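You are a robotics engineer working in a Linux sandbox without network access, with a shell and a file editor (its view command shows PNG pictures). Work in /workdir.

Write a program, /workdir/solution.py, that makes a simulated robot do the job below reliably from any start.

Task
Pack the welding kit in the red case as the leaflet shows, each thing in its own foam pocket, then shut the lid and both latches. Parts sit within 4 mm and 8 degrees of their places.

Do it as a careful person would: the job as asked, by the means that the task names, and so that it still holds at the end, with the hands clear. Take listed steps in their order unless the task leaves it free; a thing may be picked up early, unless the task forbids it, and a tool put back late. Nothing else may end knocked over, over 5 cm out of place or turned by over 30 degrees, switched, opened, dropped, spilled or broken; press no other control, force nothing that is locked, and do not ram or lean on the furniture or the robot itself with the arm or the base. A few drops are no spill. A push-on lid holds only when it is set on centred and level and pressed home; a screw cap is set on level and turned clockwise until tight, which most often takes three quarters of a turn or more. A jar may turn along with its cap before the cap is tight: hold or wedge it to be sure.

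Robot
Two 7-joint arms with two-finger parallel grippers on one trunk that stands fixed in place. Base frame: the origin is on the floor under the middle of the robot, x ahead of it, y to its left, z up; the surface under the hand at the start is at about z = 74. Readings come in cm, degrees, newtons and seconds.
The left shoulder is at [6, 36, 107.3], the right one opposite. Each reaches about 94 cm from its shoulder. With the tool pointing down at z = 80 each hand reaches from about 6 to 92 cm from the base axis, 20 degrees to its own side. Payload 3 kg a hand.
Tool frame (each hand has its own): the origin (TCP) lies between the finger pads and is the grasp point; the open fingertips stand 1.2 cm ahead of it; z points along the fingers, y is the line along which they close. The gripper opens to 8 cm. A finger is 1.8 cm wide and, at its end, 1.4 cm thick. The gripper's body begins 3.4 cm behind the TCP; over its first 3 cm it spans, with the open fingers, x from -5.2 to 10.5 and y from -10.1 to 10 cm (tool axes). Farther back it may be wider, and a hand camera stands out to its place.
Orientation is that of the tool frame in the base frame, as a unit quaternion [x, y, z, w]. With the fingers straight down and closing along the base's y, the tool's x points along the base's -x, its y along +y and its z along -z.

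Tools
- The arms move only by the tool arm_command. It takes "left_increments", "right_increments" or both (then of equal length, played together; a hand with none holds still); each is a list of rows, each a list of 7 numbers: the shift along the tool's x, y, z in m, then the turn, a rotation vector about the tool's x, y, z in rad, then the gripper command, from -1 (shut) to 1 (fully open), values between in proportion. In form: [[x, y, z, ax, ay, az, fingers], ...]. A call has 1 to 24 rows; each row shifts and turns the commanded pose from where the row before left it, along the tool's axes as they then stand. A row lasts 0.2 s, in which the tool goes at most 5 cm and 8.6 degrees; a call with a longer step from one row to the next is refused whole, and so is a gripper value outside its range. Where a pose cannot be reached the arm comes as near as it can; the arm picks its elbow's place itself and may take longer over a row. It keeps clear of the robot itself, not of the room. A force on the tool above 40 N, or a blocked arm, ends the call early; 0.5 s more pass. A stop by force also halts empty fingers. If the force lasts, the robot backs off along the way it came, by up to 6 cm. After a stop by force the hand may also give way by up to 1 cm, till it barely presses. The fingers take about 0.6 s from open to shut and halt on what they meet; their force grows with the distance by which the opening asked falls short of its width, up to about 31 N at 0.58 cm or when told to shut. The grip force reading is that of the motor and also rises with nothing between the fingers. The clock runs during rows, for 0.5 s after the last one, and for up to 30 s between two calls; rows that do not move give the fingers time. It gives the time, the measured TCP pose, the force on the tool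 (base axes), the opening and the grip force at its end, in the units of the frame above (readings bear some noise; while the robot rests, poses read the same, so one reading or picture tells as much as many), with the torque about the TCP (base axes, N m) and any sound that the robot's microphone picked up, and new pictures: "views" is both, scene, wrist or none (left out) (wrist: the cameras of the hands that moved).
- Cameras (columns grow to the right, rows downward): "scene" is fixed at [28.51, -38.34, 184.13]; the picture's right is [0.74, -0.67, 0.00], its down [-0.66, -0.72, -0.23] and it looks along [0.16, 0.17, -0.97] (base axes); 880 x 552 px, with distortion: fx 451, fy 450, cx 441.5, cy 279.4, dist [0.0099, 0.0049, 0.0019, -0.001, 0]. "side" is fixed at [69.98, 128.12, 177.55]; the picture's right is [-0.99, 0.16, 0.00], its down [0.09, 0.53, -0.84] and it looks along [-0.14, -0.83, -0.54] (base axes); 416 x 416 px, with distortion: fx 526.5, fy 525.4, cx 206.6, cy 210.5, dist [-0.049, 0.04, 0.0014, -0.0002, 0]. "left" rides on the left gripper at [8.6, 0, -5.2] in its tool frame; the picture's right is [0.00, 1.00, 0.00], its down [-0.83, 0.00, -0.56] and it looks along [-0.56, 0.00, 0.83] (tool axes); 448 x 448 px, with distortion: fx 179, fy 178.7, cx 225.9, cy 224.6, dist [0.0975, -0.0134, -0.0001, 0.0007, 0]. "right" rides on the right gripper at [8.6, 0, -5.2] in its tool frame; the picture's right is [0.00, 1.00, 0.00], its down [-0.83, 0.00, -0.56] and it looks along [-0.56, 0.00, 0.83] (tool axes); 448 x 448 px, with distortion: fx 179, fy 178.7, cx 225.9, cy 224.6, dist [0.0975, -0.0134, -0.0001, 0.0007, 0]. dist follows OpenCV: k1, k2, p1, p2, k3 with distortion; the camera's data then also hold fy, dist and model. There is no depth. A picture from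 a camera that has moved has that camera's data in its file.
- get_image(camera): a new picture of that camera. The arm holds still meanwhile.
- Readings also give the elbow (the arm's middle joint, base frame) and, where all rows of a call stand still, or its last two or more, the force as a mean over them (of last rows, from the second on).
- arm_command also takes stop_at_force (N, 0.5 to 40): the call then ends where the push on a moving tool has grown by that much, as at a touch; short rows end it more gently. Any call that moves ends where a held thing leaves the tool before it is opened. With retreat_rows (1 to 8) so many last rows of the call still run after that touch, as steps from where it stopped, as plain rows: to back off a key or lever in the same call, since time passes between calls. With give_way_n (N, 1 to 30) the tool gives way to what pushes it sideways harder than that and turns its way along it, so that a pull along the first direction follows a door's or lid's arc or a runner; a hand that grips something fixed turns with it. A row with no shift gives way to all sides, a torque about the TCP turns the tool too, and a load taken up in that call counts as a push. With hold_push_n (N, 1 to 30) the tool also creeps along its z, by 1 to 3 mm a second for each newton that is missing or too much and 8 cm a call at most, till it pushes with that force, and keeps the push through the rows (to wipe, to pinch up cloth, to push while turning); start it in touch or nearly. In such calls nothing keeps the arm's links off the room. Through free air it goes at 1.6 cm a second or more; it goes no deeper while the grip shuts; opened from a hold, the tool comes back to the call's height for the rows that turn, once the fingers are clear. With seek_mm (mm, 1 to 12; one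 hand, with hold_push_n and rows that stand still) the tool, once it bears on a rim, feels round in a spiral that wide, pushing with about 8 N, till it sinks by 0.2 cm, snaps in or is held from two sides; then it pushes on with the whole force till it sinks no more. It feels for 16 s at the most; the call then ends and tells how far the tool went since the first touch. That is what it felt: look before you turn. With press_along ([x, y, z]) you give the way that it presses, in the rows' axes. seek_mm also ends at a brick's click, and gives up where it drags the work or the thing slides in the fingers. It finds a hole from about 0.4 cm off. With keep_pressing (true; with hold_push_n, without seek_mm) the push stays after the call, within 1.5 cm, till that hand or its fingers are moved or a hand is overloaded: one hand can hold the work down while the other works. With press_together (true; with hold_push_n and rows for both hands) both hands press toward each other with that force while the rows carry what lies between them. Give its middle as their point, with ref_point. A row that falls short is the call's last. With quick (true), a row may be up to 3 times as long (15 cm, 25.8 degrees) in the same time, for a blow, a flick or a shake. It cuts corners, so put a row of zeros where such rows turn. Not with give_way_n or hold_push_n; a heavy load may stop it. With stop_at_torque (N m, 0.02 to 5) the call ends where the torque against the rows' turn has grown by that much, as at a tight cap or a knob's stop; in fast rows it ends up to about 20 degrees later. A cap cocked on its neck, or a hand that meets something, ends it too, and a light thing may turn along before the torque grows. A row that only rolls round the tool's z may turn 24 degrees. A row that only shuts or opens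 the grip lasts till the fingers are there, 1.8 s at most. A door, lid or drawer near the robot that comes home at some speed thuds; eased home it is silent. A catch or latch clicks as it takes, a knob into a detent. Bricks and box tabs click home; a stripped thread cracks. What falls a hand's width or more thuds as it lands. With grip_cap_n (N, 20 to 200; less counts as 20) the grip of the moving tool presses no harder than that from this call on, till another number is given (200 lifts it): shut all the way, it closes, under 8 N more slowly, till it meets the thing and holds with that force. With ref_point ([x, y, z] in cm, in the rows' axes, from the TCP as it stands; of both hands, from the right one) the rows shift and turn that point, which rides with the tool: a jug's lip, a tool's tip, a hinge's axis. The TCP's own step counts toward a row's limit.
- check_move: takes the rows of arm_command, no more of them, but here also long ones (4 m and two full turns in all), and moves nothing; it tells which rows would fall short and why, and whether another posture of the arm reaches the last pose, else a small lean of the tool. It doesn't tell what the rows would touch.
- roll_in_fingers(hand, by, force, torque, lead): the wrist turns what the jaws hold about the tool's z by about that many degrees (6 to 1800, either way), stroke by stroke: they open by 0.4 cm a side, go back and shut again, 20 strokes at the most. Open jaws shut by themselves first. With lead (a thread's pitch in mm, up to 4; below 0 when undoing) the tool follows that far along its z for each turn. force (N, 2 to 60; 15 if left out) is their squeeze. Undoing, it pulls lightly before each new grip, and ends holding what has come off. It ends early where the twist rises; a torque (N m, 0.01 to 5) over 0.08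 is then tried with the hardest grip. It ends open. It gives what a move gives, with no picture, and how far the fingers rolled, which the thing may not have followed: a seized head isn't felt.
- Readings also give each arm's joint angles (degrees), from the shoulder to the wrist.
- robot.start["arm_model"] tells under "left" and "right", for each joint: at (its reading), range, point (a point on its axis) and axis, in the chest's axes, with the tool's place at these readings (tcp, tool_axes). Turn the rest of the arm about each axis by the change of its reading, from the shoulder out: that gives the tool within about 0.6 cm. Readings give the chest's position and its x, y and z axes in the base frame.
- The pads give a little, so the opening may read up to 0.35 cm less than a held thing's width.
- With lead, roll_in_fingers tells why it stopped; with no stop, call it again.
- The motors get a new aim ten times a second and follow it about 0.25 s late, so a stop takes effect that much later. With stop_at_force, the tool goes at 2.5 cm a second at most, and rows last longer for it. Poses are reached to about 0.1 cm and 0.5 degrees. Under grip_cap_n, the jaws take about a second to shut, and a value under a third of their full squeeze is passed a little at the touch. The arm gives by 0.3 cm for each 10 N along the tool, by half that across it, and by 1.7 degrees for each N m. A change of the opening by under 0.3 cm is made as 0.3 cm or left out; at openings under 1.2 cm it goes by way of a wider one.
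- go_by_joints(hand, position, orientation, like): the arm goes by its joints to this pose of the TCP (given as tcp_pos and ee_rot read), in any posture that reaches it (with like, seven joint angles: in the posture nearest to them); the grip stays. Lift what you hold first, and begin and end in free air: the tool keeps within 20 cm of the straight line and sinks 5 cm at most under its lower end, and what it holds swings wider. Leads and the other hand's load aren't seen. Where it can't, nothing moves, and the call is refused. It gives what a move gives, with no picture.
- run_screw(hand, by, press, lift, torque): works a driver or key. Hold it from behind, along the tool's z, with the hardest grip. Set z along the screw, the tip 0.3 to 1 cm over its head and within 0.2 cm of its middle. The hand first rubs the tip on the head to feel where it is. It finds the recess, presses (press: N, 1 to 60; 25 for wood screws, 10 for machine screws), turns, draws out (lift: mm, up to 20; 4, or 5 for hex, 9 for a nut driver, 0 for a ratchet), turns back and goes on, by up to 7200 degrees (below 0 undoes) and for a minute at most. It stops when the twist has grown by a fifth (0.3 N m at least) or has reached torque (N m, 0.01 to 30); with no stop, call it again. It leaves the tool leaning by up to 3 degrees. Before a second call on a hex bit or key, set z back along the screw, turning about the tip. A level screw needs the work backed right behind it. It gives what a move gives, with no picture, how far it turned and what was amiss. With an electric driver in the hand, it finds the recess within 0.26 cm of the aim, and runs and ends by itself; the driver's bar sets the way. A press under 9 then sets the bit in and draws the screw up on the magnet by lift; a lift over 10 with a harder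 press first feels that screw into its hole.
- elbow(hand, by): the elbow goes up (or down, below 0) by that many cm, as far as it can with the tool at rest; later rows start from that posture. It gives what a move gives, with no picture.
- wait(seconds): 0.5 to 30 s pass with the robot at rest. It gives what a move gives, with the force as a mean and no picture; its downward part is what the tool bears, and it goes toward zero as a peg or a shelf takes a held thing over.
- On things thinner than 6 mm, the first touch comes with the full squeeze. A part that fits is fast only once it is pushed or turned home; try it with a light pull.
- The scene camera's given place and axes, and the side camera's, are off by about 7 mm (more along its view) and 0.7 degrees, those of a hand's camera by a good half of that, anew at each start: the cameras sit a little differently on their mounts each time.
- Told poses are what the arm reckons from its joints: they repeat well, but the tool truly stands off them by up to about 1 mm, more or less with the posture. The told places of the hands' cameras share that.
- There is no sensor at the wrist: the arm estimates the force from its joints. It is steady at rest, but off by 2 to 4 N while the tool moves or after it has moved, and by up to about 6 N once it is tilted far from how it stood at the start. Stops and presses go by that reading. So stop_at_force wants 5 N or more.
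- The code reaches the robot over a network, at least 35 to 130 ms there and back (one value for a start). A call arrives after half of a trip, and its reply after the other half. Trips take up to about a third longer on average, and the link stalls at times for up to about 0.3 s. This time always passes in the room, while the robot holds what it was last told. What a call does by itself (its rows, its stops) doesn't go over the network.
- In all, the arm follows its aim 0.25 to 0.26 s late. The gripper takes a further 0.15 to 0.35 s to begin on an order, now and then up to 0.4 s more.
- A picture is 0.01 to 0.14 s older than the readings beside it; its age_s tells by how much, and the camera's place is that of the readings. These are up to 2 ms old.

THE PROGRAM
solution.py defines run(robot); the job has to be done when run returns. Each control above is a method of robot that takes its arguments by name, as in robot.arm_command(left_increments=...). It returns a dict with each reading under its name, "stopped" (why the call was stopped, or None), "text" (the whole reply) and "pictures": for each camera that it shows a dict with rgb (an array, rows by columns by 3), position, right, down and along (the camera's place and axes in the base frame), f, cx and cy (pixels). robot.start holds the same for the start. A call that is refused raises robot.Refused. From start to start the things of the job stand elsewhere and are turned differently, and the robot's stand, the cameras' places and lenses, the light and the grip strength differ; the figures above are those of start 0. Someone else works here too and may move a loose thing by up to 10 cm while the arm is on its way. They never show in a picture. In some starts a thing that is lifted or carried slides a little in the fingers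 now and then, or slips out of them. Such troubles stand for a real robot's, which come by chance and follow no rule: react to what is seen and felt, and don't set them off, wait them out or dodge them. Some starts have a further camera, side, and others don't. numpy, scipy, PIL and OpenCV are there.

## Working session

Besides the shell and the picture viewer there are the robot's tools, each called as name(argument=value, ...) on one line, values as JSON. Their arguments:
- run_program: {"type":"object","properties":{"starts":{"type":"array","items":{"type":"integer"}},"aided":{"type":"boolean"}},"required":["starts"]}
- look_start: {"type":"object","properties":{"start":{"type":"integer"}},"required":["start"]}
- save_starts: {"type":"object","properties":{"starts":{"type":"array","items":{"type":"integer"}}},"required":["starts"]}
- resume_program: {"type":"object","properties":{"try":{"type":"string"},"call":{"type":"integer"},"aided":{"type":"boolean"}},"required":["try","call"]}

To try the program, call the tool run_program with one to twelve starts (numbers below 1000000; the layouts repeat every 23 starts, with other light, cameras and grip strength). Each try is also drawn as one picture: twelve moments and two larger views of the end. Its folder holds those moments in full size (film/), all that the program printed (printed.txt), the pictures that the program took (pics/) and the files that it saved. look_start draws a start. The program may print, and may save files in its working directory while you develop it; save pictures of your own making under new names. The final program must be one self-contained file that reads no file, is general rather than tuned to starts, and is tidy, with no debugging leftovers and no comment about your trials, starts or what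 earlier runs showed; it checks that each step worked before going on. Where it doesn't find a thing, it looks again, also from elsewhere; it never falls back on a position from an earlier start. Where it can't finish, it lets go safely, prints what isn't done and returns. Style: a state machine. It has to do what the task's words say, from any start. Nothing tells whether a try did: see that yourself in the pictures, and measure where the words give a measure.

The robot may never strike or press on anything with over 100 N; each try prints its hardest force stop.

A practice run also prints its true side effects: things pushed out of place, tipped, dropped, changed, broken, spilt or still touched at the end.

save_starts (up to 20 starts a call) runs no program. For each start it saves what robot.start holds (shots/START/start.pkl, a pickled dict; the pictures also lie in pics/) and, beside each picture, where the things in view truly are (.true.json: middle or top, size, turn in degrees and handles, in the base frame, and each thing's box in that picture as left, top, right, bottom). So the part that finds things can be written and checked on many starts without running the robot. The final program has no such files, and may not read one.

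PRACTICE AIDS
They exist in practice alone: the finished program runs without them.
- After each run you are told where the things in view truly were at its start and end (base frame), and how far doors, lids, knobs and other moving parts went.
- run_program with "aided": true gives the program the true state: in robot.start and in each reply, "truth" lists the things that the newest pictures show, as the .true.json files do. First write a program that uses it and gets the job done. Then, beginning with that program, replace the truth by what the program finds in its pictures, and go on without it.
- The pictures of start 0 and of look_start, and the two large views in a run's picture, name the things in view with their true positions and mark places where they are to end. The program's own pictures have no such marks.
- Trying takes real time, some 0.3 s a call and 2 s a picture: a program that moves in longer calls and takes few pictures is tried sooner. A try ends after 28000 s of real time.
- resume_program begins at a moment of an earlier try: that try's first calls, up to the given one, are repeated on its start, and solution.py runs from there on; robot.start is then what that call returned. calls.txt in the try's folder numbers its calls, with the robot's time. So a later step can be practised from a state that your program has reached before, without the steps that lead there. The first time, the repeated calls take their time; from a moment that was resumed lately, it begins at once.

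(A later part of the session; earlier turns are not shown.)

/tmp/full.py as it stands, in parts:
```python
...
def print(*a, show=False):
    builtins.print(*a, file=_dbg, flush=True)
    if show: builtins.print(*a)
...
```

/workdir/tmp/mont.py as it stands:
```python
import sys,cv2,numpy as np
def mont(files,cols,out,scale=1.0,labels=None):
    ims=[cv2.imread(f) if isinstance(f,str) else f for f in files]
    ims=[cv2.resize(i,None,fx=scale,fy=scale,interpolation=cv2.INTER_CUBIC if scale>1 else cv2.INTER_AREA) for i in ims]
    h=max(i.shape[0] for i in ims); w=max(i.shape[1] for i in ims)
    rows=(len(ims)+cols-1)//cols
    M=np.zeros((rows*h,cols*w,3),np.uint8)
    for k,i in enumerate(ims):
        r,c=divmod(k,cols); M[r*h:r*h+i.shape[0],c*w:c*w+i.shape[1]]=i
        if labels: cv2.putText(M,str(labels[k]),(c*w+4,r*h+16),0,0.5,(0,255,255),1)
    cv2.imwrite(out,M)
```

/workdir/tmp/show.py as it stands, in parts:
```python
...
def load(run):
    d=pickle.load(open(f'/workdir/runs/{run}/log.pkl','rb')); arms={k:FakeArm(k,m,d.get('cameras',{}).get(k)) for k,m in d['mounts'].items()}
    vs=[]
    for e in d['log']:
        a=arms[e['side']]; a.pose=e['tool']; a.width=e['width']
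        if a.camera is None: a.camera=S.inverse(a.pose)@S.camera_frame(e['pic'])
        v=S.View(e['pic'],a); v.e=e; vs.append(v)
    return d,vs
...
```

run_program(starts=[124,158,138,144,145,149,150,151,152,153,155,157], aided=true)

```text
start 124: the program ran to its end; ended at 1466 s after 736 calls; force stops 0; side effects: none; picture: runs/036_start124/film.png
truly, at the start (base frame, cm): finished welder with tied flex middle [66.5, -50.1, 76.9], turned -5.0 degrees; small cup die middle [31.0, 11.8, 75.5], turned -10.0 degrees; small nose die middle [55.1, 15.6, 75.7], turned 11.0 degrees; medium cup die middle [45.0, 30.0, 75.6], turned -124.0 degrees; medium nose die middle [24.4, 8.4, 75.8], turned -164.0 degrees; large cup die middle [47.1, 18.5, 75.7], turned 119.0 degrees; large nose die middle [37.9, 10.7, 75.9], turned 149.0 degrees; die bolt middle [37.5, 30.8, 75.6], turned -8.0 degrees; die bolt middle [38.6, 19.1, 75.6], turned 86.0 degrees; die bolt middle [50.8, 27.1, 75.6], turned 129.0 degrees; white trial coupler middle [40.6, 23.7, 75.7], turned -74.0 degrees; white trial coupler middle [25.0, 31.6, 75.7], turned 44.0 degrees; blue stand foot middle [62.0, 30.0, 75.1], turned 105.0 degrees; blue stand foot middle [64.8, 8.5, 75.1], turned 122.0 degrees; yellow tape measure middle [34.4, -48.5, 75.3], turned 147.0 degrees; pipe marker middle [38.8, -40.1, 74.7], turned 74.0 degrees
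truly, at the end (base frame, cm): finished welder with tied flex middle [47.0, -10.6, 77.5], turned -90.0 degrees; small cup die middle [38.3, 1.7, 76.1], turned 50.0 degrees; small nose die middle [32.9, 1.7, 76.3], turned 40.0 degrees; medium cup die middle [38.3, -3.6, 76.2], turned -154.0 degrees; medium nose die middle [32.8, -3.6, 76.4], turned -164.0 degrees; large cup die middle [38.3, -9.7, 76.3], turned 89.0 degrees; large nose die middle [32.9, -9.7, 76.5], turned 148.0 degrees; die bolt middle [43.7, -29.0, 76.2], turned -70.0 degrees; die bolt middle [43.7, -26.8, 76.2], turned 85.0 degrees; die bolt middle [43.6, -31.2, 76.2], turned 39.0 degrees; white trial coupler middle [44.5, 1.9, 76.3], turned -164.0 degrees; white trial coupler middle [44.5, -1.7, 76.3], turned 134.0 degrees; blue stand foot middle [39.6, -22.3, 76.3], turned 90.0 degrees; blue stand foot middle [32.8, -22.4, 76.3], turned 90.0 degrees; yellow tape measure middle [49.1, -29.0, 76.3], turned -90.0 degrees; pipe marker middle [35.8, -15.0, 76.2], turned -90.0 degrees

start 158: the program ran to its end; ended at 1584 s after 818 calls; force stops 0; side effects: none; picture: runs/036_start158/film.png
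truly, at the start (base frame, cm): finished welder with tied flex middle [37.6, -69.6, 76.9], turned 180.0 degrees; small cup die middle [39.1, -9.3, 75.5], turned 16.0 degrees; small nose die middle [39.8, 11.0, 75.7], turned 77.0 degrees; medium cup die middle [62.6, -18.2, 75.6], turned 80.0 degrees; medium nose die middle [33.3, -4.0, 75.8], turned -79.0 degrees; large cup die middle [43.0, -0.8, 75.7], turned 146.0 degrees; large nose die middle [21.5, 4.3, 75.9], turned 72.0 degrees; die bolt middle [27.2, -11.1, 75.6], turned -123.0 degrees; die bolt middle [24.3, -36.0, 75.6], turned -66.0 degrees; die bolt middle [28.2, -1.3, 75.6], turned 139.0 degrees; white trial coupler middle [22.9, -15.1, 75.7], turned -114.0 degrees; white trial coupler middle [56.0, 0.7, 75.7], turned -25.0 degrees; blue stand foot middle [67.1, -3.5, 75.1], turned -113.0 degrees; blue stand foot middle [62.5, -27.5, 75.1], turned -148.0 degrees; yellow tape measure middle [23.5, -50.1, 75.3], turned 8.0 degrees; pipe marker middle [66.5, -46.4, 74.7], turned -20.0 degrees
truly, at the end (base frame, cm): finished welder with tied flex middle [47.1, -30.6, 77.5], turned -90.0 degrees; small cup die middle [38.4, -18.2, 76.1], turned 76.0 degrees; small nose die middle [32.9, -18.2, 76.3], turned 77.0 degrees; medium cup die middle [38.3, -23.5, 76.2], turned 155.0 degrees; medium nose die middle [33.0, -23.6, 76.4], turned -80.0 degrees; large cup die middle [38.4, -29.6, 76.3], turned 116.0 degrees; large nose die middle [32.9, -29.6, 76.5], turned 72.0 degrees; die bolt middle [43.9, -46.8, 76.2], turned -123.0 degrees; die bolt middle [43.9, -51.1, 76.2], turned 99.0 degrees; die bolt middle [43.7, -49.0, 76.2], turned 84.0 degrees; white trial coupler middle [44.6, -21.7, 76.3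], turned 156.0 degrees; white trial coupler middle [44.5, -18.0, 76.3], turned -114.0 degrees; blue stand foot middle [32.9, -42.3, 76.3], turned 90.0 degrees; blue stand foot middle [39.6, -42.2, 76.3], turned 90.0 degrees; yellow tape measure middle [49.3, -48.9, 76.3], turned -90.0 degrees; pipe marker middle [36.0, -34.9, 76.2], turned -90.0 degrees

start 138: the program ran to its end; ended at 1469 s after 754 calls; force stops 0; side effects: none; picture: runs/036_start138/film.png
truly, at the start (base frame, cm): finished welder with tied flex middle [44.7, -55.5, 76.9], turned 179.0 degrees; small cup die middle [54.6, 12.8, 75.5], turned -18.0 degrees; small nose die middle [27.8, 17.7, 75.7], turned 135.0 degrees; medium cup die middle [68.0, 7.4, 75.6], turned 143.0 degrees; medium nose die middle [30.3, 6.5, 75.8], turned 162.0 degrees; large cup die middle [65.6, 23.5, 75.7], turned -96.0 degrees; large nose die middle [37.2, 8.1, 75.9], turned -159.0 degrees; die bolt middle [28.9, -8.3, 75.6], turned -85.0 degrees; die bolt middle [32.8, 21.6, 75.6], turned -173.0 degrees; die bolt middle [49.8, 12.8, 75.6], turned 63.0 degrees; white trial coupler middle [46.3, 22.7, 75.7], turned -27.0 degrees; white trial coupler middle [49.1, 6.4, 75.7], turned -142.0 degrees; blue stand foot middle [58.5, 5.4, 75.1], turned -30.0 degrees; blue stand foot middle [62.9, -3.8, 75.1], turned -110.0 degrees; yellow tape measure middle [31.0, -43.3, 75.3], turned -111.0 degrees; pipe marker middle [51.0, -45.2, 74.7], turned 112.0 degrees
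truly, at the end (base frame, cm): finished welder with tied flex middle [52.1, -15.7, 77.5], turned -90.0 degrees; small cup die middle [43.3, -3.3, 76.1], turned 42.0 degrees; small nose die middle [37.8, -3.3, 76.3], turned 136.0 degrees; medium cup die middle [43.2, -8.7, 76.2], turned 173.0 degrees; medium nose die middle [37.8, -8.6, 76.4], turned 162.0 degrees; large cup die middle [43.3, -14.7, 76.3], turned -126.0 degrees; large nose die middle [37.8, -14.7, 76.5], turned -159.0 degrees; die bolt middle [48.8, -36.3, 76.2], turned 4.0 degrees; die bolt middle [48.6, -31.8, 76.2], turned -127.0 degrees; die bolt middle [48.6, -34.1, 76.2], turned 124.0 degrees; white trial coupler middle [49.5, -6.9, 76.3], turned -102.0 degrees; white trial coupler middle [49.5, -3.1, 76.3], turned -81.0 degrees; blue stand foot middle [37.8, -27.5, 76.3], turned -90.0 degrees; blue stand foot middle [44.6, -27.4, 76.3], turned -90.0 degrees; yellow tape measure middle [54.1, -34.1, 76.3], turned -91.0 degrees; pipe marker middle [40.9, -20.0, 76.2], turned -90.0 degrees

start 144: the program ran to its end; ended at 1604 s after 826 calls; force stops 0; side effects: none; picture: runs/036_start144/film.png
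truly, at the start (base frame, cm): finished welder with tied flex middle [52.2, -43.5, 76.9], turned -177.0 degrees; small cup die middle [40.0, -14.7, 75.5], turned -63.0 degrees; small nose die middle [40.4, 22.7, 75.7], turned -150.0 degrees; medium cup die middle [37.8, 29.8, 75.6], turned 29.0 degrees; medium nose die middle [39.6, 15.5, 75.8], turned 173.0 degrees; large cup die middle [47.2, 23.6, 75.7], turned 165.0 degrees; large nose die middle [55.4, 19.5, 75.9], turned 44.0 degrees; die bolt middle [40.4, 3.6, 75.6], turned 152.0 degrees; die bolt middle [50.0, 34.4, 75.6], turned -14.0 degrees; die bolt middle [43.4, 35.2, 75.6], turned -22.0 degrees; white trial coupler middle [67.8, 20.8, 75.7], turned 17.0 degrees; white trial coupler middle [62.0, 31.9, 75.7], turned -173.0 degrees; blue stand foot middle [76.0, 4.8, 75.1], turned 175.0 degrees; blue stand foot middle [81.6, 23.2, 75.1], turned 7.0 degrees; yellow tape measure middle [38.6, -29.1, 75.3], turned 163.0 degrees; pipe marker middle [52.0, -31.2, 74.7], turned 92.0 degrees
truly, at the end (base frame, cm): finished welder with tied flex middle [62.1, -5.6, 77.5], turned -90.0 degrees; small cup die middle [53.4, 6.8, 76.1], turned -124.0 degrees; small nose die middle [47.9, 6.8, 76.3], turned -150.0 degrees; medium cup die middle [53.3, 1.4, 76.2], turned 59.0 degrees; medium nose die middle [47.9, 1.5, 76.4], turned 173.0 degrees; large cup die middle [53.3, -4.6, 76.3], turned 135.0 degrees; large nose die middle [47.9, -4.6, 76.5], turned 44.0 degrees; die bolt middle [58.7, -26.2, 76.2], turned -105.0 degrees; die bolt middle [58.6, -24.0, 76.2], turned -82.0 degrees; white trial coupler middle [59.5, 7.0, 76.3], turned -58.0 degrees; white trial coupler middle [59.5, 3.2, 76.3], turned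 97.0 degrees; blue stand foot middle [47.7, -17.3, 76.3], turned 90.0 degrees; blue stand foot middle [54.6, -17.3, 76.3], turned 90.0 degrees; yellow tape measure middle [64.1, -24.0, 76.3], turned -91.0 degrees; pipe marker middle [50.9, -10.0, 76.2], turned -90.0 degrees; orange die key middle [51.1, -20.1, 76.2], turned -90.0 degrees

start 145: the program ran to its end; ended at 1895 s after 954 calls; force stops 1, the hardest at 40 N; side effects: none; picture: runs/036_start145/film.png
truly, at the start (base frame, cm): finished welder with tied flex middle [54.2, -43.8, 76.9], turned 169.0 degrees; small cup die middle [40.2, 13.9, 75.5], turned -103.0 degrees; small nose die middle [46.9, 32.9, 75.7], turned -173.0 degrees; medium cup die middle [54.4, 29.4, 75.6], turned 123.0 degrees; medium nose die middle [49.2, 23.0, 75.8], turned -80.0 degrees; large cup die middle [65.3, 3.3, 75.7], turned 9.0 degrees; large nose die middle [50.5, 15.8, 75.9], turned -59.0 degrees; die bolt middle [30.5, 15.8, 75.6], turned -13.0 degrees; die bolt middle [57.8, 12.6, 75.6], turned 167.0 degrees; die bolt middle [41.9, 32.4, 75.6], turned 68.0 degrees; white trial coupler middle [69.9, 22.3, 75.7], turned -95.0 degrees; white trial coupler middle [30.1, 33.2, 75.7], turned 66.0 degrees; blue stand foot middle [56.7, 40.0, 75.1], turned -77.0 degrees; blue stand foot middle [59.8, 18.3, 75.1], turned 163.0 degrees; yellow tape measure middle [33.8, -38.9, 75.3], turned -141.0 degrees; pipe marker middle [81.1, -18.4, 74.7], turned -16.0 degrees
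truly, at the end (base frame, cm): finished welder with tied flex middle [52.1, -5.7, 77.5], turned -90.0 degrees; small cup die middle [43.4, 6.6, 76.1], turned 152.0 degrees; small nose die middle [37.8, 6.7, 76.3], turned -173.0 degrees; medium cup die middle [43.3, 1.4, 76.2], turned 93.0 degrees; medium nose die middle [37.9, 1.4, 76.4], turned -80.0 degrees; large cup die middle [43.3, -4.7, 76.3], turned -96.0 degrees; large nose die middle [37.9, -4.7, 76.5], turned -59.0 degrees; die bolt middle [48.8, -21.8, 76.2], turned -13.0 degrees; die bolt middle [48.8, -26.3, 76.2], turned 167.0 degrees; die bolt middle [48.7, -24.2, 76.2], turned 7.0 degrees; white trial coupler middle [49.6, 6.9, 76.3], turned -19.0 degrees; white trial coupler middle [49.5, 3.1, 76.3], turned 157.0 degrees; blue stand foot middle [37.8, -17.5, 76.3], turned -90.0 degrees; blue stand foot middle [44.7, -17.4, 76.3], turned -90.0 degrees; yellow tape measure middle [54.2, -24.0, 76.3], turned -91.0 degrees; pipe marker middle [40.9, -10.1, 76.2], turned 90.0 degrees

start 149: the program ran to its end; ended at 2244 s after 994 calls; force stops 0; side effects: none; picture: runs/036_start149/film.png
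truly, at the start (base frame, cm): finished welder with tied flex middle [56.1, -54.8, 76.9], turned 178.0 degrees; small cup die middle [39.3, 0.7, 75.5], turned 139.0 degrees; small nose die middle [39.9, -12.4, 75.7], turned -118.0 degrees; medium cup die middle [41.0, 7.4, 75.6], turned 180.0 degrees; medium nose die middle [50.6, 5.9, 75.8], turned 169.0 degrees; large cup die middle [69.1, 7.4, 75.7], turned -28.0 degrees; large nose die middle [70.3, 16.5, 75.9], turned -5.0 degrees; die bolt middle [39.5, 15.9, 75.6], turned -92.0 degrees; die bolt middle [61.2, 11.7, 75.6], turned -6.0 degrees; die bolt middle [36.5, 5.8, 75.6], turned 71.0 degrees; white trial coupler middle [58.1, 7.3, 75.7], turned 99.0 degrees; white trial coupler middle [78.4, 14.3, 75.7], turned -41.0 degrees; blue stand foot middle [80.2, -7.4, 75.1], turned 22.0 degrees; blue stand foot middle [57.3, 15.2, 75.1], turned 96.0 degrees; yellow tape measure middle [42.7, -43.8, 75.3], turned -79.0 degrees; pipe marker middle [63.3, -45.3, 74.7], turned -83.0 degrees
truly, at the end (base frame, cm): finished welder with tied flex middle [62.1, -15.6, 77.5], turned -90.0 degrees; small cup die middle [53.4, -3.2, 76.1], turned 79.0 degrees; small nose die middle [48.0, -3.2, 76.3], turned -118.0 degrees; medium cup die middle [53.3, -8.6, 76.2], turned -143.0 degrees; medium nose die middle [48.0, -8.5, 76.4], turned 169.0 degrees; large cup die middle [53.4, -14.7, 76.3], turned 32.0 degrees; large nose die middle [48.0, -14.7, 76.5], turned -5.0 degrees; die bolt middle [58.9, -34.0, 76.2], turned -152.0 degrees; die bolt middle [58.8, -36.1, 76.2], turned -111.0 degrees; die bolt middle [58.8, -31.8, 76.2], turned 72.0 degrees; white trial coupler middle [59.5, -3.0, 76.3], turned -66.0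 degrees; white trial coupler middle [59.6, -6.7, 76.3], turned -134.0 degrees; blue stand foot middle [73.7, -6.7, 75.1], turned -25.0 degrees; blue stand foot middle [54.6, -27.3, 76.3], turned -90.0 degrees; yellow tape measure middle [64.2, -34.0, 76.3], turned -92.0 degrees; pipe marker middle [50.9, -20.0, 76.2], turned -90.0 degrees

start 150: the program ran to its end; ended at 1745 s after 886 calls; force stops 0; side effects: none; picture: runs/036_start150/film.png
truly, at the start (base frame, cm): finished welder with tied flex middle [47.9, -45.1, 76.9], turned 177.0 degrees; small cup die middle [46.1, 17.6, 75.5], turned -43.0 degrees; small nose die middle [46.6, 26.8, 75.7], turned -76.0 degrees; medium cup die middle [65.9, 2.7, 75.6], turned -102.0 degrees; medium nose die middle [29.5, 14.8, 75.8], turned -57.0 degrees; large cup die middle [28.2, -3.0, 75.7], turned -119.0 degrees; large nose die middle [29.5, 22.9, 75.9], turned -77.0 degrees; die bolt middle [39.8, 15.6, 75.6], turned -143.0 degrees; die bolt middle [51.1, 26.7, 75.6], turned -108.0 degrees; die bolt middle [29.2, 33.2, 75.6], turned 171.0 degrees; white trial coupler middle [68.3, 37.3, 75.7], turned -166.0 degrees; white trial coupler middle [54.0, 34.5, 75.7], turned 6.0 degrees; blue stand foot middle [54.6, 19.7, 75.1], turned 117.0 degrees; blue stand foot middle [63.2, 27.4, 75.1], turned -97.0 degrees; yellow tape measure middle [28.9, -25.0, 75.3], turned -111.0 degrees; pipe marker middle [55.5, -32.8, 74.7], turned -103.0 degrees
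truly, at the end (base frame, cm): finished welder with tied flex middle [52.1, -5.6, 77.5], turned -90.0 degrees; small cup die middle [43.5, 6.7, 76.1], turned -104.0 degrees; small nose die middle [38.1, 6.7, 76.3], turned -76.0 degrees; medium cup die middle [43.4, 1.5, 76.2], turned 139.0 degrees; medium nose die middle [38.0, 1.4, 76.4], turned -57.0 degrees; large cup die middle [43.3, -4.6, 76.3], turned -148.0 degrees; large nose die middle [38.0, -4.7, 76.5], turned -76.0 degrees; die bolt middle [48.9, -21.7, 76.2], turned -143.0 degrees; die bolt middle [48.9, -24.0, 76.2], turned -159.0 degrees; die bolt middle [48.8, -26.2, 76.2], turned -114.0 degrees; white trial coupler middle [49.6, 7.0, 76.3], turned -166.0 degrees; white trial coupler middle [49.6, 3.1, 76.3], turned -83.0 degrees; blue stand foot middle [44.7, -17.3, 76.3], turned 90.0 degrees; blue stand foot middle [37.9, -17.3, 76.3], turned -90.0 degrees; yellow tape measure middle [54.3, -24.0, 76.3], turned -88.0 degrees; pipe marker middle [41.1, -10.0, 76.2], turned -90.0 degrees

start 151: the program ran to its end; ended at 1959 s after 970 calls; force stops 0; side effects: none; picture: runs/036_start151/film.png
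truly, at the start (base frame, cm): finished welder with tied flex middle [48.9, -65.1, 76.9], turned -177.0 degrees; small cup die middle [75.8, -10.5, 75.5], turned -20.0 degrees; small nose die middle [29.7, -26.2, 75.7], turned 5.0 degrees; medium cup die middle [32.8, -4.3, 75.6], turned -84.0 degrees; medium nose die middle [48.5, 7.7, 75.8], turned 152.0 degrees; large cup die middle [41.3, 15.8, 75.7], turned -170.0 degrees; large nose die middle [76.4, 1.0, 75.9], turned 70.0 degrees; die bolt middle [42.1, 4.8, 75.6], turned 133.0 degrees; die bolt middle [41.7, -5.5, 75.6], turned 20.0 degrees; die bolt middle [28.3, 4.8, 75.6], turned 25.0 degrees; white trial coupler middle [66.5, -6.0, 75.7], turned 158.0 degrees; white trial coupler middle [67.9, 5.3, 75.7], turned -48.0 degrees; blue stand foot middle [52.2, -1.9, 75.1], turned -131.0 degrees; blue stand foot middle [74.2, -28.1, 75.1], turned 59.0 degrees; yellow tape measure middle [42.4, -54.5, 75.3], turned -101.0 degrees; pipe marker middle [72.4, -43.7, 74.7], turned -161.0 degrees
truly, at the end (base frame, cm): finished welder with tied flex middle [52.3, -25.7, 77.5], turned -90.0 degrees; small cup die middle [43.5, -13.3, 76.1], turned -95.0 degrees; medium cup die middle [43.5, -18.6, 76.2], turned -114.0 degrees; medium nose die middle [38.1, -18.6, 76.4], turned 153.0 degrees; large cup die middle [43.6, -24.7, 76.3], turned 160.0 degrees; large nose die middle [38.1, -24.7, 76.5], turned 145.0 degrees; die bolt middle [48.9, -44.0, 76.2], turned -168.0 degrees; die bolt middle [48.9, -41.8, 76.2], turned 20.0 degrees; die bolt middle [48.8, -46.2, 76.2], turned -64.0 degrees; white trial coupler middle [49.8, -13.1, 76.3], turned -67.0 degrees; white trial coupler middle [49.7, -16.9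, 76.3], turned -138.0 degrees; blue stand foot middle [38.0, -37.3, 76.3], turned 90.0 degrees; blue stand foot middle [44.7, -37.3, 76.3], turned 90.0 degrees; yellow tape measure middle [54.4, -44.0, 76.3], turned -90.0 degrees; pipe marker middle [41.1, -30.1, 76.2], turned -90.0 degrees; orange die key middle [41.3, -40.2, 76.2], turned -90.0 degrees

start 152: the program ran to its end; ended at 1498 s after 785 calls; force stops 0; side effects: none; picture: runs/036_start152/film.png
truly, at the start (base frame, cm): finished welder with tied flex middle [42.9, -43.0, 76.9], turned 180.0 degrees; small cup die middle [53.2, 34.4, 75.5], turned 162.0 degrees; small nose die middle [42.7, 21.1, 75.7], turned -29.0 degrees; medium cup die middle [51.3, 26.7, 75.6], turned 0.0 degrees; medium nose die middle [29.1, -2.1, 75.8], turned -15.0 degrees; large cup die middle [27.2, 35.8, 75.7], turned 61.0 degrees; large nose die middle [33.0, 15.2, 75.9], turned 96.0 degrees; die bolt middle [34.5, 36.4, 75.6], turned -80.0 degrees; die bolt middle [53.9, 21.4, 75.6], turned -146.0 degrees; die bolt middle [57.2, 13.6, 75.6], turned 53.0 degrees; white trial coupler middle [29.5, 28.6, 75.7], turned -88.0 degrees; white trial coupler middle [33.4, 23.5, 75.7], turned 46.0 degrees; blue stand foot middle [74.8, 7.8, 75.1], turned 130.0 degrees; blue stand foot middle [43.9, 13.4, 75.1], turned -173.0 degrees; yellow tape measure middle [32.3, -33.1, 75.3], turned 89.0 degrees; pipe marker middle [42.8, -31.4, 74.7], turned -84.0 degrees
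truly, at the end (base frame, cm): finished welder with tied flex middle [52.1, -5.7, 77.5], turned -90.0 degrees; small cup die middle [43.3, 6.7, 76.1], turned 107.0 degrees; small nose die middle [37.9, 6.6, 76.3], turned -30.0 degrees; medium cup die middle [43.2, 1.3, 76.2], turned 30.0 degrees; medium nose die middle [37.9, 1.3, 76.4], turned -15.0 degrees; large cup die middle [43.3, -4.8, 76.3], turned 31.0 degrees; large nose die middle [37.9, -4.7, 76.5], turned 96.0 degrees; die bolt middle [48.8, -21.9, 76.2], turned -80.0 degrees; die bolt middle [48.6, -24.2, 76.2], turned 154.0 degrees; white trial coupler middle [49.5, 3.0, 76.3], turned 16.0 degrees; white trial coupler middle [49.5, 6.9, 76.3], turned -44.0 degrees; blue stand foot middle [37.8, -17.4, 76.3], turned -90.0 degrees; blue stand foot middle [44.6, -17.4, 76.3], turned 90.0 degrees; yellow tape measure middle [54.2, -24.1, 76.3], turned -92.0 degrees; pipe marker middle [40.9, -10.2, 76.2], turned -90.0 degrees; orange die key middle [41.0, -20.2, 76.2], turned -90.0 degrees

start 153: the program ran to its end; ended at 1484 s after 789 calls; force stops 0; side effects: none; picture: runs/036_start153/film.png
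truly, at the start (base frame, cm): finished welder with tied flex middle [56.2, -37.4, 76.9], turned 175.0 degrees; small cup die middle [38.8, 29.2, 75.5], turned -155.0 degrees; small nose die middle [73.3, 35.1, 75.7], turned 24.0 degrees; medium cup die middle [64.0, 26.8, 75.6], turned -45.0 degrees; medium nose die middle [74.2, 19.9, 75.8], turned -83.0 degrees; large cup die middle [56.2, 18.3, 75.7], turned -59.0 degrees; large nose die middle [48.6, 14.2, 75.9], turned 0.0 degrees; die bolt middle [40.8, 36.2, 75.6], turned 144.0 degrees; die bolt middle [49.8, 41.3, 75.6], turned -102.0 degrees; die bolt middle [62.0, 34.6, 75.6], turned -129.0 degrees; white trial coupler middle [39.6, 20.2, 75.7], turned -10.0 degrees; white trial coupler middle [46.9, 35.1, 75.7], turned 171.0 degrees; blue stand foot middle [65.0, 19.1, 75.1], turned 37.0 degrees; blue stand foot middle [84.6, 4.9, 75.1], turned -80.0 degrees; yellow tape measure middle [38.9, 1.2, 75.3], turned 71.0 degrees; pipe marker middle [38.7, -14.0, 74.7], turned -12.0 degrees
truly, at the end (base frame, cm): finished welder with tied flex middle [62.1, -5.7, 77.5], turned -90.0 degrees; small cup die middle [53.3, 6.6, 76.1], turned 145.0 degrees; small nose die middle [47.9, 6.6, 76.3], turned 99.0 degrees; medium cup die middle [53.3, 1.3, 76.2], turned -74.0 degrees; medium nose die middle [48.0, 1.3, 76.4], turned -38.0 degrees; large cup die middle [53.3, -4.7, 76.3], turned -89.0 degrees; large nose die middle [47.9, -4.7, 76.5], turned 0.0 degrees; die bolt middle [58.7, -24.2, 76.2], turned 84.0 degrees; die bolt middle [58.7, -26.4, 76.2], turned 168.0 degrees; die bolt middle [58.9, -21.9, 76.2], turned -129.0 degrees; white trial coupler middle [59.5, 3.0, 76.3], turned -85.0 degrees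; white trial coupler middle [59.5, 6.9, 76.3], turned 81.0 degrees; blue stand foot middle [47.9, -17.4, 76.3], turned -90.0 degrees; blue stand foot middle [54.7, -17.4, 76.3], turned 90.0 degrees; yellow tape measure middle [64.2, -24.1, 76.3], turned -90.0 degrees; pipe marker middle [51.0, -10.1, 76.2], turned -89.0 degrees

start 155: the program ran to its end; ended at 1949 s after 976 calls; force stops 0; side effects: none; picture: runs/036_start155/film.png
truly, at the start (base frame, cm): finished welder with tied flex middle [42.9, -45.2, 76.9], turned 178.0 degrees; small cup die middle [49.6, 28.4, 75.5], turned 161.0 degrees; small nose die middle [30.6, 17.4, 75.7], turned 26.0 degrees; medium cup die middle [29.2, 6.9, 75.6], turned -107.0 degrees; medium nose die middle [30.0, 36.1, 75.8], turned -159.0 degrees; large cup die middle [56.9, 21.3, 75.7], turned 76.0 degrees; large nose die middle [48.9, 17.8, 75.9], turned 63.0 degrees; die bolt middle [64.5, 35.9, 75.6], turned -136.0 degrees; die bolt middle [73.3, 22.3, 75.6], turned 113.0 degrees; die bolt middle [28.6, 1.7, 75.6], turned -31.0 degrees; white trial coupler middle [57.7, 29.9, 75.7], turned -164.0 degrees; white trial coupler middle [37.8, 22.3, 75.7], turned 102.0 degrees; blue stand foot middle [70.9, -10.3, 75.1], turned 106.0 degrees; blue stand foot middle [69.5, 1.0, 75.1], turned -13.0 degrees; pipe marker middle [49.1, -32.2, 74.7], turned 103.0 degrees; orange die key middle [75.7, -37.9, 74.8], turned 168.0 degrees
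truly, at the end (base frame, cm): finished welder with tied flex middle [52.2, -5.7, 77.5], turned -90.0 degrees; small cup die middle [43.3, 6.6, 76.1], turned 101.0 degrees; small nose die middle [37.9, 6.5, 76.3], turned 27.0 degrees; medium cup die middle [43.4, 1.3, 76.2], turned -152.0 degrees; medium nose die middle [37.9, 1.2, 76.4], turned -115.0 degrees; large cup die middle [43.4, -4.9, 76.3], turned 77.0 degrees; large nose die middle [38.0, -4.9, 76.5], turned 64.0 degrees; die bolt middle [49.1, -26.3, 76.2], turned -53.0 degrees; die bolt middle [49.0, -24.2, 76.2], turned 82.0 degrees; white trial coupler middle [49.6, 3.0, 76.3], turned 112.0 degrees; white trial coupler middle [49.5, 6.8, 76.3], turned 162.0 degrees; blue stand foot middle [44.7, -17.5, 76.3], turned -89.0 degrees; blue stand foot middle [37.9, -17.5, 76.3], turned 90.0 degrees; yellow tape measure middle [54.4, -24.0, 76.3], turned -90.0 degrees; pipe marker middle [41.1, -10.2, 76.2], turned -90.0 degrees; orange die key middle [41.3, -20.3, 76.2], turned -89.0 degrees

start 157: the program ran to its end; ended at 1614 s after 827 calls; force stops 0; side effects: none; picture: runs/036_start157/film.png
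truly, at the start (base frame, cm): finished welder with tied flex middle [51.2, -49.4, 76.9], turned 176.0 degrees; small cup die middle [55.4, 29.3, 75.5], turned 89.0 degrees; small nose die middle [34.8, -11.0, 75.7], turned -53.0 degrees; medium cup die middle [37.5, 14.6, 75.6], turned -12.0 degrees; medium nose die middle [52.2, 22.3, 75.8], turned 30.0 degrees; large cup die middle [57.3, 12.7, 75.7], turned -78.0 degrees; large nose die middle [36.5, 29.3, 75.9], turned 80.0 degrees; die bolt middle [63.9, 14.3, 75.6], turned -82.0 degrees; die bolt middle [36.0, -6.5, 75.6], turned 91.0 degrees; die bolt middle [76.3, 10.8, 75.6], turned 38.0 degrees; white trial coupler middle [44.2, 17.5, 75.7], turned 32.0 degrees; white trial coupler middle [67.9, 7.3, 75.7], turned -154.0 degrees; blue stand foot middle [68.8, 25.6, 75.1], turned 175.0 degrees; blue stand foot middle [75.3, -4.9, 75.1], turned 0.0 degrees; yellow tape measure middle [35.9, -38.8, 75.3], turned -82.0 degrees; pipe marker middle [75.6, -25.8, 74.7], turned 6.0 degrees
truly, at the end (base frame, cm): finished welder with tied flex middle [57.1, -10.6, 77.5], turned -90.0 degrees; small cup die middle [48.3, 1.8, 76.1], turned 148.0 degrees; small nose die middle [43.0, 1.8, 76.3], turned -54.0 degrees; medium cup die middle [48.3, -3.6, 76.2], turned -12.0 degrees; medium nose die middle [42.9, -3.5, 76.4], turned 31.0 degrees; large cup die middle [48.2, -9.6, 76.3], turned -78.0 degrees; large nose die middle [42.9, -9.7, 76.5], turned 80.0 degrees; die bolt middle [53.8, -31.1, 76.2], turned -157.0 degrees; die bolt middle [53.7, -28.9, 76.2], turned 32.0 degrees; die bolt middle [53.7, -26.7, 76.2], turned -151.0 degrees; white trial coupler middle [54.5, -1.8, 76.3], turned -58.0 degrees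; white trial coupler middle [54.6, 1.9, 76.3], turned 176.0 degrees; blue stand foot middle [42.7, -22.4, 76.3], turned 90.0 degrees; blue stand foot middle [49.6, -22.3, 76.3], turned -90.0 degrees; yellow tape measure middle [59.2, -29.0, 76.3], turned -92.0 degrees; pipe marker middle [45.9, -15.0, 76.2], turned -90.0 degrees
```

```bash
cd /workdir; for r in runs/036_*; do echo "$r: $(grep -v '^ \|^\[\|^mounts' $r/debug.txt | tr '\n' ';' | cut -c1-700)"; done
```

```text
runs/036_start124: The kit is packed, the lid shut and both latches closed.;
runs/036_start138: PICK: the fingers closed to 0.0 cm on the marker;The kit is packed, the lid shut and both latches closed.;
runs/036_start144: The kit is packed, the lid shut and both latches closed.;
runs/036_start145: PICK: the left arm did not get through (stopped in row 10 (left hand): the force on the tool passed its limit at 40 N (the readings are from after the stop); the commanded pose is now the measured one);PICK: the left arm did not get through (stopped in row 14 (left hand): the force on the tool changed by as much as was asked; the commanded pose now lies on the row's line, as far along as the tool got);The kit is packed, the lid shut and both latches closed.;
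runs/036_start149: SET_DOWN: the stand foot has slipped out of the fingers;INSERT: the coupler has slipped out of the fingers;INSERT: the stand foot has slipped out of the fingers;CHOOSE: the stand foot cannot be reached;PICK: the fingers closed to 0.0 cm on the stand foot;CHOOSE: the stand foot cannot be reached;CHOOSE: the stand foot cannot be reached;CHOOSE: the stand foot cannot be reached;CHOOSE: the stand foot cannot be reached;CHOOSE: the stand foot cannot be reached;CHOOSE: the stand foot cannot be reached;CHOOSE: the stand foot cannot be reached;CHOOSE: the stand foot cannot be reached;CHOOSE: the stand foot cannot be reached;Not done: pack the stand foot, pack the key, shut the lid, close a latch, cl
runs/036_start150: PICK: the stand foot has slipped out of the fingers;INSERT: the stand foot does not go in;The kit is packed, the lid shut and both latches closed.;
runs/036_start151: The kit is packed, the lid shut and both latches closed.;
runs/036_start152: The kit is packed, the lid shut and both latches closed.;
runs/036_start153: PICK: the fingers closed to 0.0 cm on the stand foot;The kit is packed, the lid shut and both latches closed.;
runs/036_start155: PICK: the right arm did not get through (stopped in row 12 (right hand): the force on the tool changed by as much as was asked; the commanded pose now lies on the row's line, as far along as the tool got);PICK: the right arm did not get through (stopped in row 12 (right hand): the force on the tool changed by as much as was asked; the commanded pose now lies on the row's line, as far along as the tool got);PICK: the right arm did not get through (stopped in row 12 (right hand): the force on the tool changed by as much as was asked; the commanded pose now lies on the row's line, as far along as the tool got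);INSERT: the medium nose die has slipped out of the fingers;INSERT: the bolt has slipp
runs/036_start157: The kit is packed, the lid shut and both latches closed.;
runs/036_start158: The kit is packed, the lid shut and both latches closed.;
```

```bash
cd /workdir && awk '/marker/ && /INSPECT|PICK|PULL/ && !f {f=1} f' runs/036_start145/debug.txt | grep -v "call.*as much as was asked" | cut -c1-200 | head -150 | grep -n "" | grep -v "CHOOSE $" | awk 'length>0' | sed -n 1,110p
```

```text
1:[1221s cpu175 call630] INSPECT marker [34.6 -9.3] right yaw148 slant52 skew0 open0.0 lid12.0  [-4.17 -5.62 -0.  ]
2:   #139 inspect 0.50 n61 d[-0.07  0.03 -0.  ] r[-0.   0.   1.3] z74.00 t0
3:   #140 inspect 0.51 n122 d[-0.07  0.03 -0.04] r[-0.   0.   1.2] z73.96 t0
4:[1231s cpu176 call637] CHOOSE woodenblo(-11,39,0) standfoot(13,27,163) standfoot(10,49,103) marker(34,-9,-15) key(16,36,15)
5:[1231s cpu206 call637] PULL marker [34.5 -9.3] right yaw150 slant52 skew0 open0.0 lid12.0  [-4.05 -5.71  0.  ]
6:   #141 hover 0.40 n172 d[ 0.   -0.01  0.  ] r[-0.   0.   0.1] z73.96 t0
7:   #141 last 0.37 n50 d[ 0.   -0.03 -0.  ] r[-0.   0.   1.2] z73.96 t0
8:[1280s cpu207 call646] CHOOSE woodenblo(-11,39,0) standfoot(13,27,163) standfoot(10,49,103) marker(31,-15,-15) key(16,36,15)
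9:[1280s cpu209 call646] INSPECT marker [ 30.5 -14.9] right yaw133 slant46 skew58 open7.3 lid12.0  
10:   #142 inspect 0.60 n62 d[ 0.46  0.59 -0.  ] r[ 0.   0.  -1.6] z73.96 t0
11:   #143 inspect 0.73 n124 d[0.59 0.54 0.07] r[-0.   0.  -0.3] z74.04 t0
12:[1302s cpu211 call657] CHOOSE woodenblo(-11,39,0) standfoot(13,27,163) standfoot(10,49,103) marker(31,-14,-16) key(16,36,15)
13:[1302s cpu213 call657] PICK marker [ 31.1 -14.3] right yaw132 slant46 skew58 open7.3 lid12.0  
14:   #144 hover 0.79 n165 d[-0.    0.01  0.02] r[-0.   0.  -0.1] z74.05 t0
15:   #144 last 0.82 n41 d[0.01 0.03 0.  ] r[-0.  -0.  -0.1] z74.05 t0
16:   #145 load 0.87 n7 d[0.13 0.01 0.  ] r[-0.   0.  -0.8]
17:[1328s cpu215 call669] SET_DOWN 
18:   #146 load 1.00 n7 d[-0.  0.  0.] r[-0. -0. -0.]
19:      call685 arm_command [] stopped in row 15 (right hand): the held thing left the tool; the commanded pose is now the measured one
20:   set d[0.75 0.02 1.26] r[ 0.1 -0.1  0. ] F[-1.1 -2.1 -1.1] w0.0 q[-4. 47.  0. 94. -4. 85. -3.] ()
21:[1363s cpu218 call687] CHOOSE woodenblo(-11,39,0) standfoot(13,27,163) standfoot(10,49,103) key(16,36,15) marker(12,-32,-90)
22:[1394s cpu219 call697] INSPECT marker [ 12. -32.] right yaw0 slant0 skew0 open2.7 lid105.0 direct 
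23:   #147 inspect 0.25 n61 d[ 1.91 -2.15 -0.  ] r[ 0.   0.  -5.3] z74.02 t0
24:   #148 inspect 0.26 n117 d[ 1.56 -2.13 -0.02] r[-0.  0. -5.] z74.00 t0
26:[1406s cpu220 call705] TRACE 
27:   #156 guess 0.83 n304 d[ 1.58 -2.47 -3.07] r[  0.3   1.9 -90.3] z73.93 t2
28:   #156 traced 0.79 n424 d[ 1.57 -2.46 -3.03] r[  0.4   1.4 -89.6] z73.97 t1
29:[1449s cpu240 call723] CHOOSE woodenblo(-11,39,0) standfoot(13,27,163) standfoot(10,49,103) key(16,36,15) marker(14,-34,-90)
30:[1449s cpu240 call723] INSPECT marker [ 13.6 -34.5] right yaw0 slant0 skew0 open2.7 lid105.0 direct 
31:   #157 inspect 0.80 n57 d[ 0.04  0.01 -0.  ] r[-0.  -0.  -0.1] z74.02 t0
32:[1464s cpu240 call727] PICK marker [ 13.6 -34.5] right yaw0 slant0 skew0 open2.7 lid105.0 direct 
33:   #158 hover 0.79 n117 d[ 0.    0.   -0.01] r[-0.  0. -0.] z74.00 t0
34:   #158 last 0.79 n60 d[ 0.01  0.   -0.  ] r[ 0.  0. -0.] z74.00 t0
35:   #159 load 0.87 n30 d[ 0.    0.02 -0.02] r[-0.  0. -0.]
36:[1476s cpu241 call734] INSERT 
37:   #160 load 0.83 n30 d[ 0.  0. -0.] r[-0.  0. -0.]
38:   #160 case 0.99 n249 d[ 0.02 -0.01  0.02] r[ 0.  -0.   0.2] z76.19 t0
39:   down d[0.01 0.06 0.27] r[-0.   0.  -0.1] F[-1.4  0.6  0.2] w1.38 q[ 35.  20.   1. 148.  -2.  12.  38.] (False, 0.2)
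40:[1495s cpu241 call745] CHECK 
41:[1495s cpu241 call745] PRESS 
42:   proud 0.06
44:[1508s cpu242 call751] INSPECT stand foot [13.2 27.3] left yaw163 slant0 skew0 open3.2 lid105.0 direct 
45:   #161 inspect 1.00 n43 d[ 0.07 -0.04 -0.  ] r[-0.  -0.  -0.1] z73.96 t0
46:[1521s cpu242 call757] PICK stand foot [13.3 27.3] left yaw163 slant0 skew0 open3.2 lid105.0 direct 
47:   #162 hover 0.89 n107 d[-0.    0.02  0.02] r[0.  0.  0.3] z73.98 t0
48:   #162 last 0.88 n64 d[-0.01  0.03 -0.  ] r[-0.  0.  0.] z73.98 t0
49:   #163 load 0.90 n52 d[0.02 0.03 0.  ] r[-0.   0.   0.1]
50:[1532s cpu242 call764] INSERT 
51:   #164 load 0.92 n52 d[0.01 0.   0.  ] r[-0.  0. -0.]
52:   #164 case 1.00 n170 d[-0.01  0.01  0.01] r[ 0.   0.  -0.1] z76.20 t0
53:   down d[ 0.11 -0.03 -0.06] r[0.  0.  0.3] F[-1.3  1.3  4.2] w1.95 q[ 54.  47.   1.  94.  -2.  39. -33.] (False, 0.0)
54:[1566s cpu242 call784] CHECK 
55:[1566s cpu242 call784] PRESS 
56:   proud 0.06
58:[1578s cpu246 call790] INSPECT stand foot [10.1 49. ] left yaw83 slant0 skew20 open4.0 lid105.0  
59:   #165 inspect 1.00 n43 d[ 0.04 -0.05 -0.  ] r[-0.  -0.   0.1] z74.01 t0
60:[1592s cpu247 call795] CHOOSE woodenblo(-11,39,0) standfoot(10,49,103) key(16,36,15)
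61:[1592s cpu250 call795] PICK stand foot [10.1 49. ] left yaw83 slant0 skew20 open4.0 lid105.0  
62:   #166 hover 0.87 n106 d[-0.    0.01 -0.01] r[-0.  -0.  -0.1] z73.99 t0
63:   #166 last 0.80 n63 d[-0.01  0.06 -0.  ] r[-0.  -0.  -0.1] z73.99 t0
64:PICK: the left arm did not get through (stopped in row 14 (left hand): the force on the tool changed by as much as was asked; the commanded pose now lies on the row's line, as far along as the tool go
65:[1604s cpu250 call800] RECOVER 
66:   #167 case 0.96 n194 d[-0.   -0.03 -0.02] r[-0.  -0.   0.2] z76.17 t0
67:[1616s cpu251 call808] CHOOSE woodenblo(-11,39,0) standfoot(10,49,103) key(16,36,15)
68:[1616s cpu254 call808] INSPECT stand foot [10.1 49. ] left yaw83 slant0 skew20 open4.0 lid105.0  
69:   #168 inspect 0.99 n43 d[-0.01 -0.   -0.  ] r[-0.  -0.   0.2] z73.99 t0
70:[1630s cpu254 call814] CHOOSE woodenblo(-11,39,0) standfoot(10,49,103) key(16,36,15)
71:[1630s cpu258 call814] PICK stand foot [10.1 49. ] left yaw-97 slant15 skew20 open4.1 lid105.0  
72:   #169 hover 0.91 n107 d[-0.01  0.01 -0.09] r[-0.   0.  -0.1] z73.91 t0
73:   #169 last 0.77 n64 d[-0.    0.03 -0.  ] r[-0.   0.  -0.4] z73.90 t0
74:   #170 load 0.90 n50 d[ 0.04  0.04 -0.01] r[ 0.   0.  -0.3]
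75:[1650s cpu258 call822] SET_DOWN 
76:   #171 load 0.91 n49 d[-0. -0. -0.] r[-0.  0.  0.]
77:   set d[-0.06  0.04 -0.12] r[ 0.3  0.1 -0.3] F[1.5 0.9 1.5] w1.96 q[ 13.  31.   0. 124. -13.  38. -20.] ()
78:[1666s cpu259 call829] CHOOSE woodenblo(-11,39,0) key(16,36,15) standfoot(8,36,135)
79:[1666s cpu260 call829] INSPECT stand foot [ 8. 36.] left yaw-45 slant0 skew0 open3.2 lid105.0 direct 
80:   #172 inspect 1.00 n45 d[-0.14  0.08 -0.  ] r[0.  0.  0.2] z74.00 t0
81:[1671s cpu260 call832] PICK stand foot [ 7.9 36.1] left yaw-45 slant0 skew0 open3.2 lid105.0 direct 
82:   #173 hover 0.98 n109 d[ 0.01  0.   -0.02] r[ 0.  0. -0.] z73.98 t0
83:   #173 last 0.97 n64 d[ 0.03 -0.   -0.  ] r[0.  0.  0.2] z73.97 t0
84:   #174 load 0.92 n44 d[0.02 0.03 0.04] r[-0.   0.   0.2]
85:[1682s cpu260 call839] INSERT 
86:   #175 load 0.91 n44 d[ 0. -0.  0.] r[0. 0. 0.]
87:   #175 case 1.00 n82 d[0.01 0.06 0.05] r[ 0.   0.  -0.2] z76.22 t0
88:   down d[ 0.03 -0.    0.54] r[ 0.1  0.  -0.1] F[ 0.4  0.7 -0.2] w1.95 q[ 58.  38.   2. 110.  -2.  33. -29.] (False, 0.5)
89:[1710s cpu260 call855] CHECK 
90:[1710s cpu260 call855] PRESS 
91:   proud 0.06
93:[1723s cpu261 call861] INSPECT key [16. 36.] left yaw-75 slant0 skew0 open2.8 lid105.0 direct 
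94:   #176 inspect 0.76 n52 d[0.16 0.34 0.  ] r[-0.  -0.  -1.2] z74.00 t0
95:[1732s cpu262 call867] CHOOSE woodenblo(-11,39,0) key(16,36,14)
96:[1732s cpu262 call867] PICK key [16.2 36.3] left yaw-76 slant0 skew0 open2.8 lid105.0 direct 
97:   #177 hover 0.85 n147 d[ 0.    0.02 -0.03] r[ 0.  -0.  -0.1] z73.97 t0
98:   #177 last 0.95 n95 d[0.   0.02 0.  ] r[ 0.  -0.  -0.1] z73.97 t0
99:   #178 load 0.86 n67 d[0.   0.01 0.01] r[ 0.   0.  -0.4]
100:[1745s cpu262 call874] INSERT 
101:   #179 load 0.39 n67 d[-0.  0. -0.] r[-0. -0.  0.]
102:   #179 load 0.73 n69 d[ 0.04  0.01 -0.14] r[ 0.  -4.1 -0.2]
103:[1781s cpu263 call898] INSERT 
104:   #180 load 0.86 n69 d[-0. -0. -0.] r[-0. -0.  0.]
105:   #180 case 0.97 n81 d[-0.02 -0.04 -0.04] r[-0.  -0.  -0.2] z76.19 t0
106:   down d[0.07 0.01 0.21] r[-0.1 -0.1  0.2] F[ 0.1 -0.6  2.4] w1.51 q[58. 54.  0. 81.  4. 48. 56.] (False, 0.2)
107:[1792s cpu263 call905] CHECK 
108:   #181 check 0.91 n65 d[0.02 0.02 0.02] r[0.3 1.5 0.2] z75.48 t1
110:[1793s cpu263 call906] REVIEW 
111:   #184 case 0.59 n1096 d[-0.02  0.02 -0.01] r[0.  0.  0.2] z76.18 t0
112:   #184 check 0.88 n311 d[ 0.02  0.01 -0.01] r[ 0.4 -0.2 -0. ] z74.57 t0
113:   #184 check 0.82 n153 d[-0.02 -0.06 -0.02] r[-0.8  1.7  0. ] z74.55 t2
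114:   #184 check 0.88 n165 d[-0.05 -0.03  0.01] r[-1.8  0.8 -0. ] z74.58 t2
115:   #184 check 0.84 n226 d[-0.06 -0.01 -0.03] r[-0.1  0.5  0. ] z74.55 t1
```

```bash
cd /workdir/tmp && cat show.py; cat snap.py; python - <<'EOF'
from show import *
d=load('036_start145')
for i in range(138,162):
    t=[x for x in (d['log'][i]['truth'] or []) if 'marker' in x['name']]
    print(i,d['log'][i]['side'],[(np.round(x['centre'],1).tolist() if 'centre' in x else x, x.get('yaw')) for x in t][:1])
EOF
```

```text
import sys,pickle,numpy as np,cv2,itertools
sys.path.insert(0,'/workdir'); sys.path.insert(0,'/workdir/tmp')
import solution as S
from mont import mont
def canvas(v,crop=None,sc=2,gain=125):
    H,W=v.image.shape[:2]; x0,y0,x1,y1=[int(round(t)) for t in (crop or (0,0,W,H))]
    im=np.clip(v.image*gain,0,255).astype(np.uint8)[:,:,::-1]
    im=cv2.copyMakeBorder(im,300,300,300,300,0)[y0+300:y1+300,x0+300:x1+300]
    return cv2.resize(im,None,fx=sc,fy=sc,interpolation=cv2.INTER_CUBIC),(x0,y0,sc)
def dots(cv,uv,col=(0,255,255),r=1):
    im,(x0,y0,sc)=cv
    for p in (np.reshape(uv,(-1,2))-(x0,y0)+.5)*sc-.5:
        cv2.circle(im,(int(p[0]*16),int(p[1]*16)),int(r*16),col,-1,cv2.LINE_AA,4)
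def outl(cv,v,solids,step=.5,col=(0,255,255),r=.8):
    for s in solids:
        p=s.outline(v.eye,step)[0]
        if len(p):
            ok=(p-v.eye)@v.pose[:3,2]>1; dots(cv,v.project(p[ok]),col,r)
class FakeArm:
    def __init__(s,side,mount,camera): s.side=side; s.mount=mount; s.camera=camera
def load(run):
    d=pickle.load(open(f'/workdir/runs/{run}/log.pkl','rb')); arms={k:FakeArm(k,m,d.get('cameras',{}).get(k)) for k,m in d['mounts'].items()}
    vs=[]
    for e in d['log']:
        a=arms[e['side']]; a.pose=e['tool']; a.width=e['width']
        if a.camera is None: a.camera=S.inverse(a.pose)@S.camera_frame(e['pic'])
        v=S.View(e['pic'],a); v.e=e; vs.append(v)
    return d,vs
def overlay(v,kind,pose,size=420,gain=125,pad=12,solids=()):
    e=kind.edges(S.carry(S.inverse(pose),v.eye)); P=S.carry(pose,e[0]); ok=v.sees(P,solids)
    if not ok.any(): return np.zeros((size,size,3),np.uint8)
    P=P[ok]; uv=v.project(P); f,a,c=v.edges(P,e[1][ok]@pose[:3,:3].T,e[2][ok]@pose[:3,:3].T,e[3][ok],1.5)
    m=(uv.min(0)+uv.max(0))/2; h=round(np.ptp(uv,axis=0).max()/2+pad); m=m.round(); cv=canvas(v,(m[0]-h,m[1]-h,m[0]+h,m[1]+h),size/2/h,gain)
    good=c*np.clip(2-np.abs(((f-uv)*a).sum(1))/.5,0,1)>.5
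    dots(cv,uv[good],(255,255,0),1); dots(cv,uv[~good],(0,0,255),1); return cv[0][:size,:size]
from why import *
KINDS={k.name:k for k in S.KIT+[S.BLOCK]}
def restore(run,d,s,junk=True):
    k=int(run.split('start')[1])%23; r=R(); r.start=pickle.load(open(f'/workdir/shots/{k}/start.pkl','rb')); arms=[S.Arm(r,'right'),S.Arm(r,'left')]
    sc=S.Scene(s['case']); sc.bench=s['bench']; sc.lid=s['lid']; sc.folds=dict(s['folds'])
    sc.loose=[S.Part(KINDS[n],p,staged=st) for n,p,st in s['loose'] if n in KINDS]
    if junk: sc.loose+=[S.Part(S.Kind('junk',[S.disc(2,0,4)],[],[]),p) for n,p,st in s['loose'] if n=='junk']
    sc.packed={S.POCKETS[i]:p for i,p in s['packed'].items()}
    for a,(p,q,w) in zip(arms,s['arms']): a.pose=a.aim=p; a.angles=q; a.width=a.opening=w
    arms[0].make_way(s['bench'][1,3])
    return sc,arms,S.Planner(sc,arms)
def snaps(run):
    d=pickle.load(open(f'/workdir/runs/{run}/log.pkl','rb')); return d,d['snaps']
def contacts(arm,solids,case,n=3):
    m,r=arm.links(arm.angles[None]); res=[]
    for s in solids:
        dd=s.distance(m[0])-r; res.append((dd.min(),f'link{dd.argmin()}',s))
        for nm,b in zip(('fing','palm','cam','wrist'),(S.fingers(arm.width),S.PALM,S.CAMERA_BODY,S.BODIES[arm.side][-3:])): res.append((s.distance(S.carry(arm.pose,S.cloud(b,.7))).min(),nm,s))
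    return ' | '.join(f"{d:.1f} {nm}/{S.carry(S.inverse(case),s.pose[:3,3]).round().astype(int)}" for d,nm,s in sorted(res,key=lambda x:x[0])[:n])Traceback (most recent call last):
  File "<stdin>", line 4, in <module>
TypeError: tuple indices must be integers or slices, not str
```

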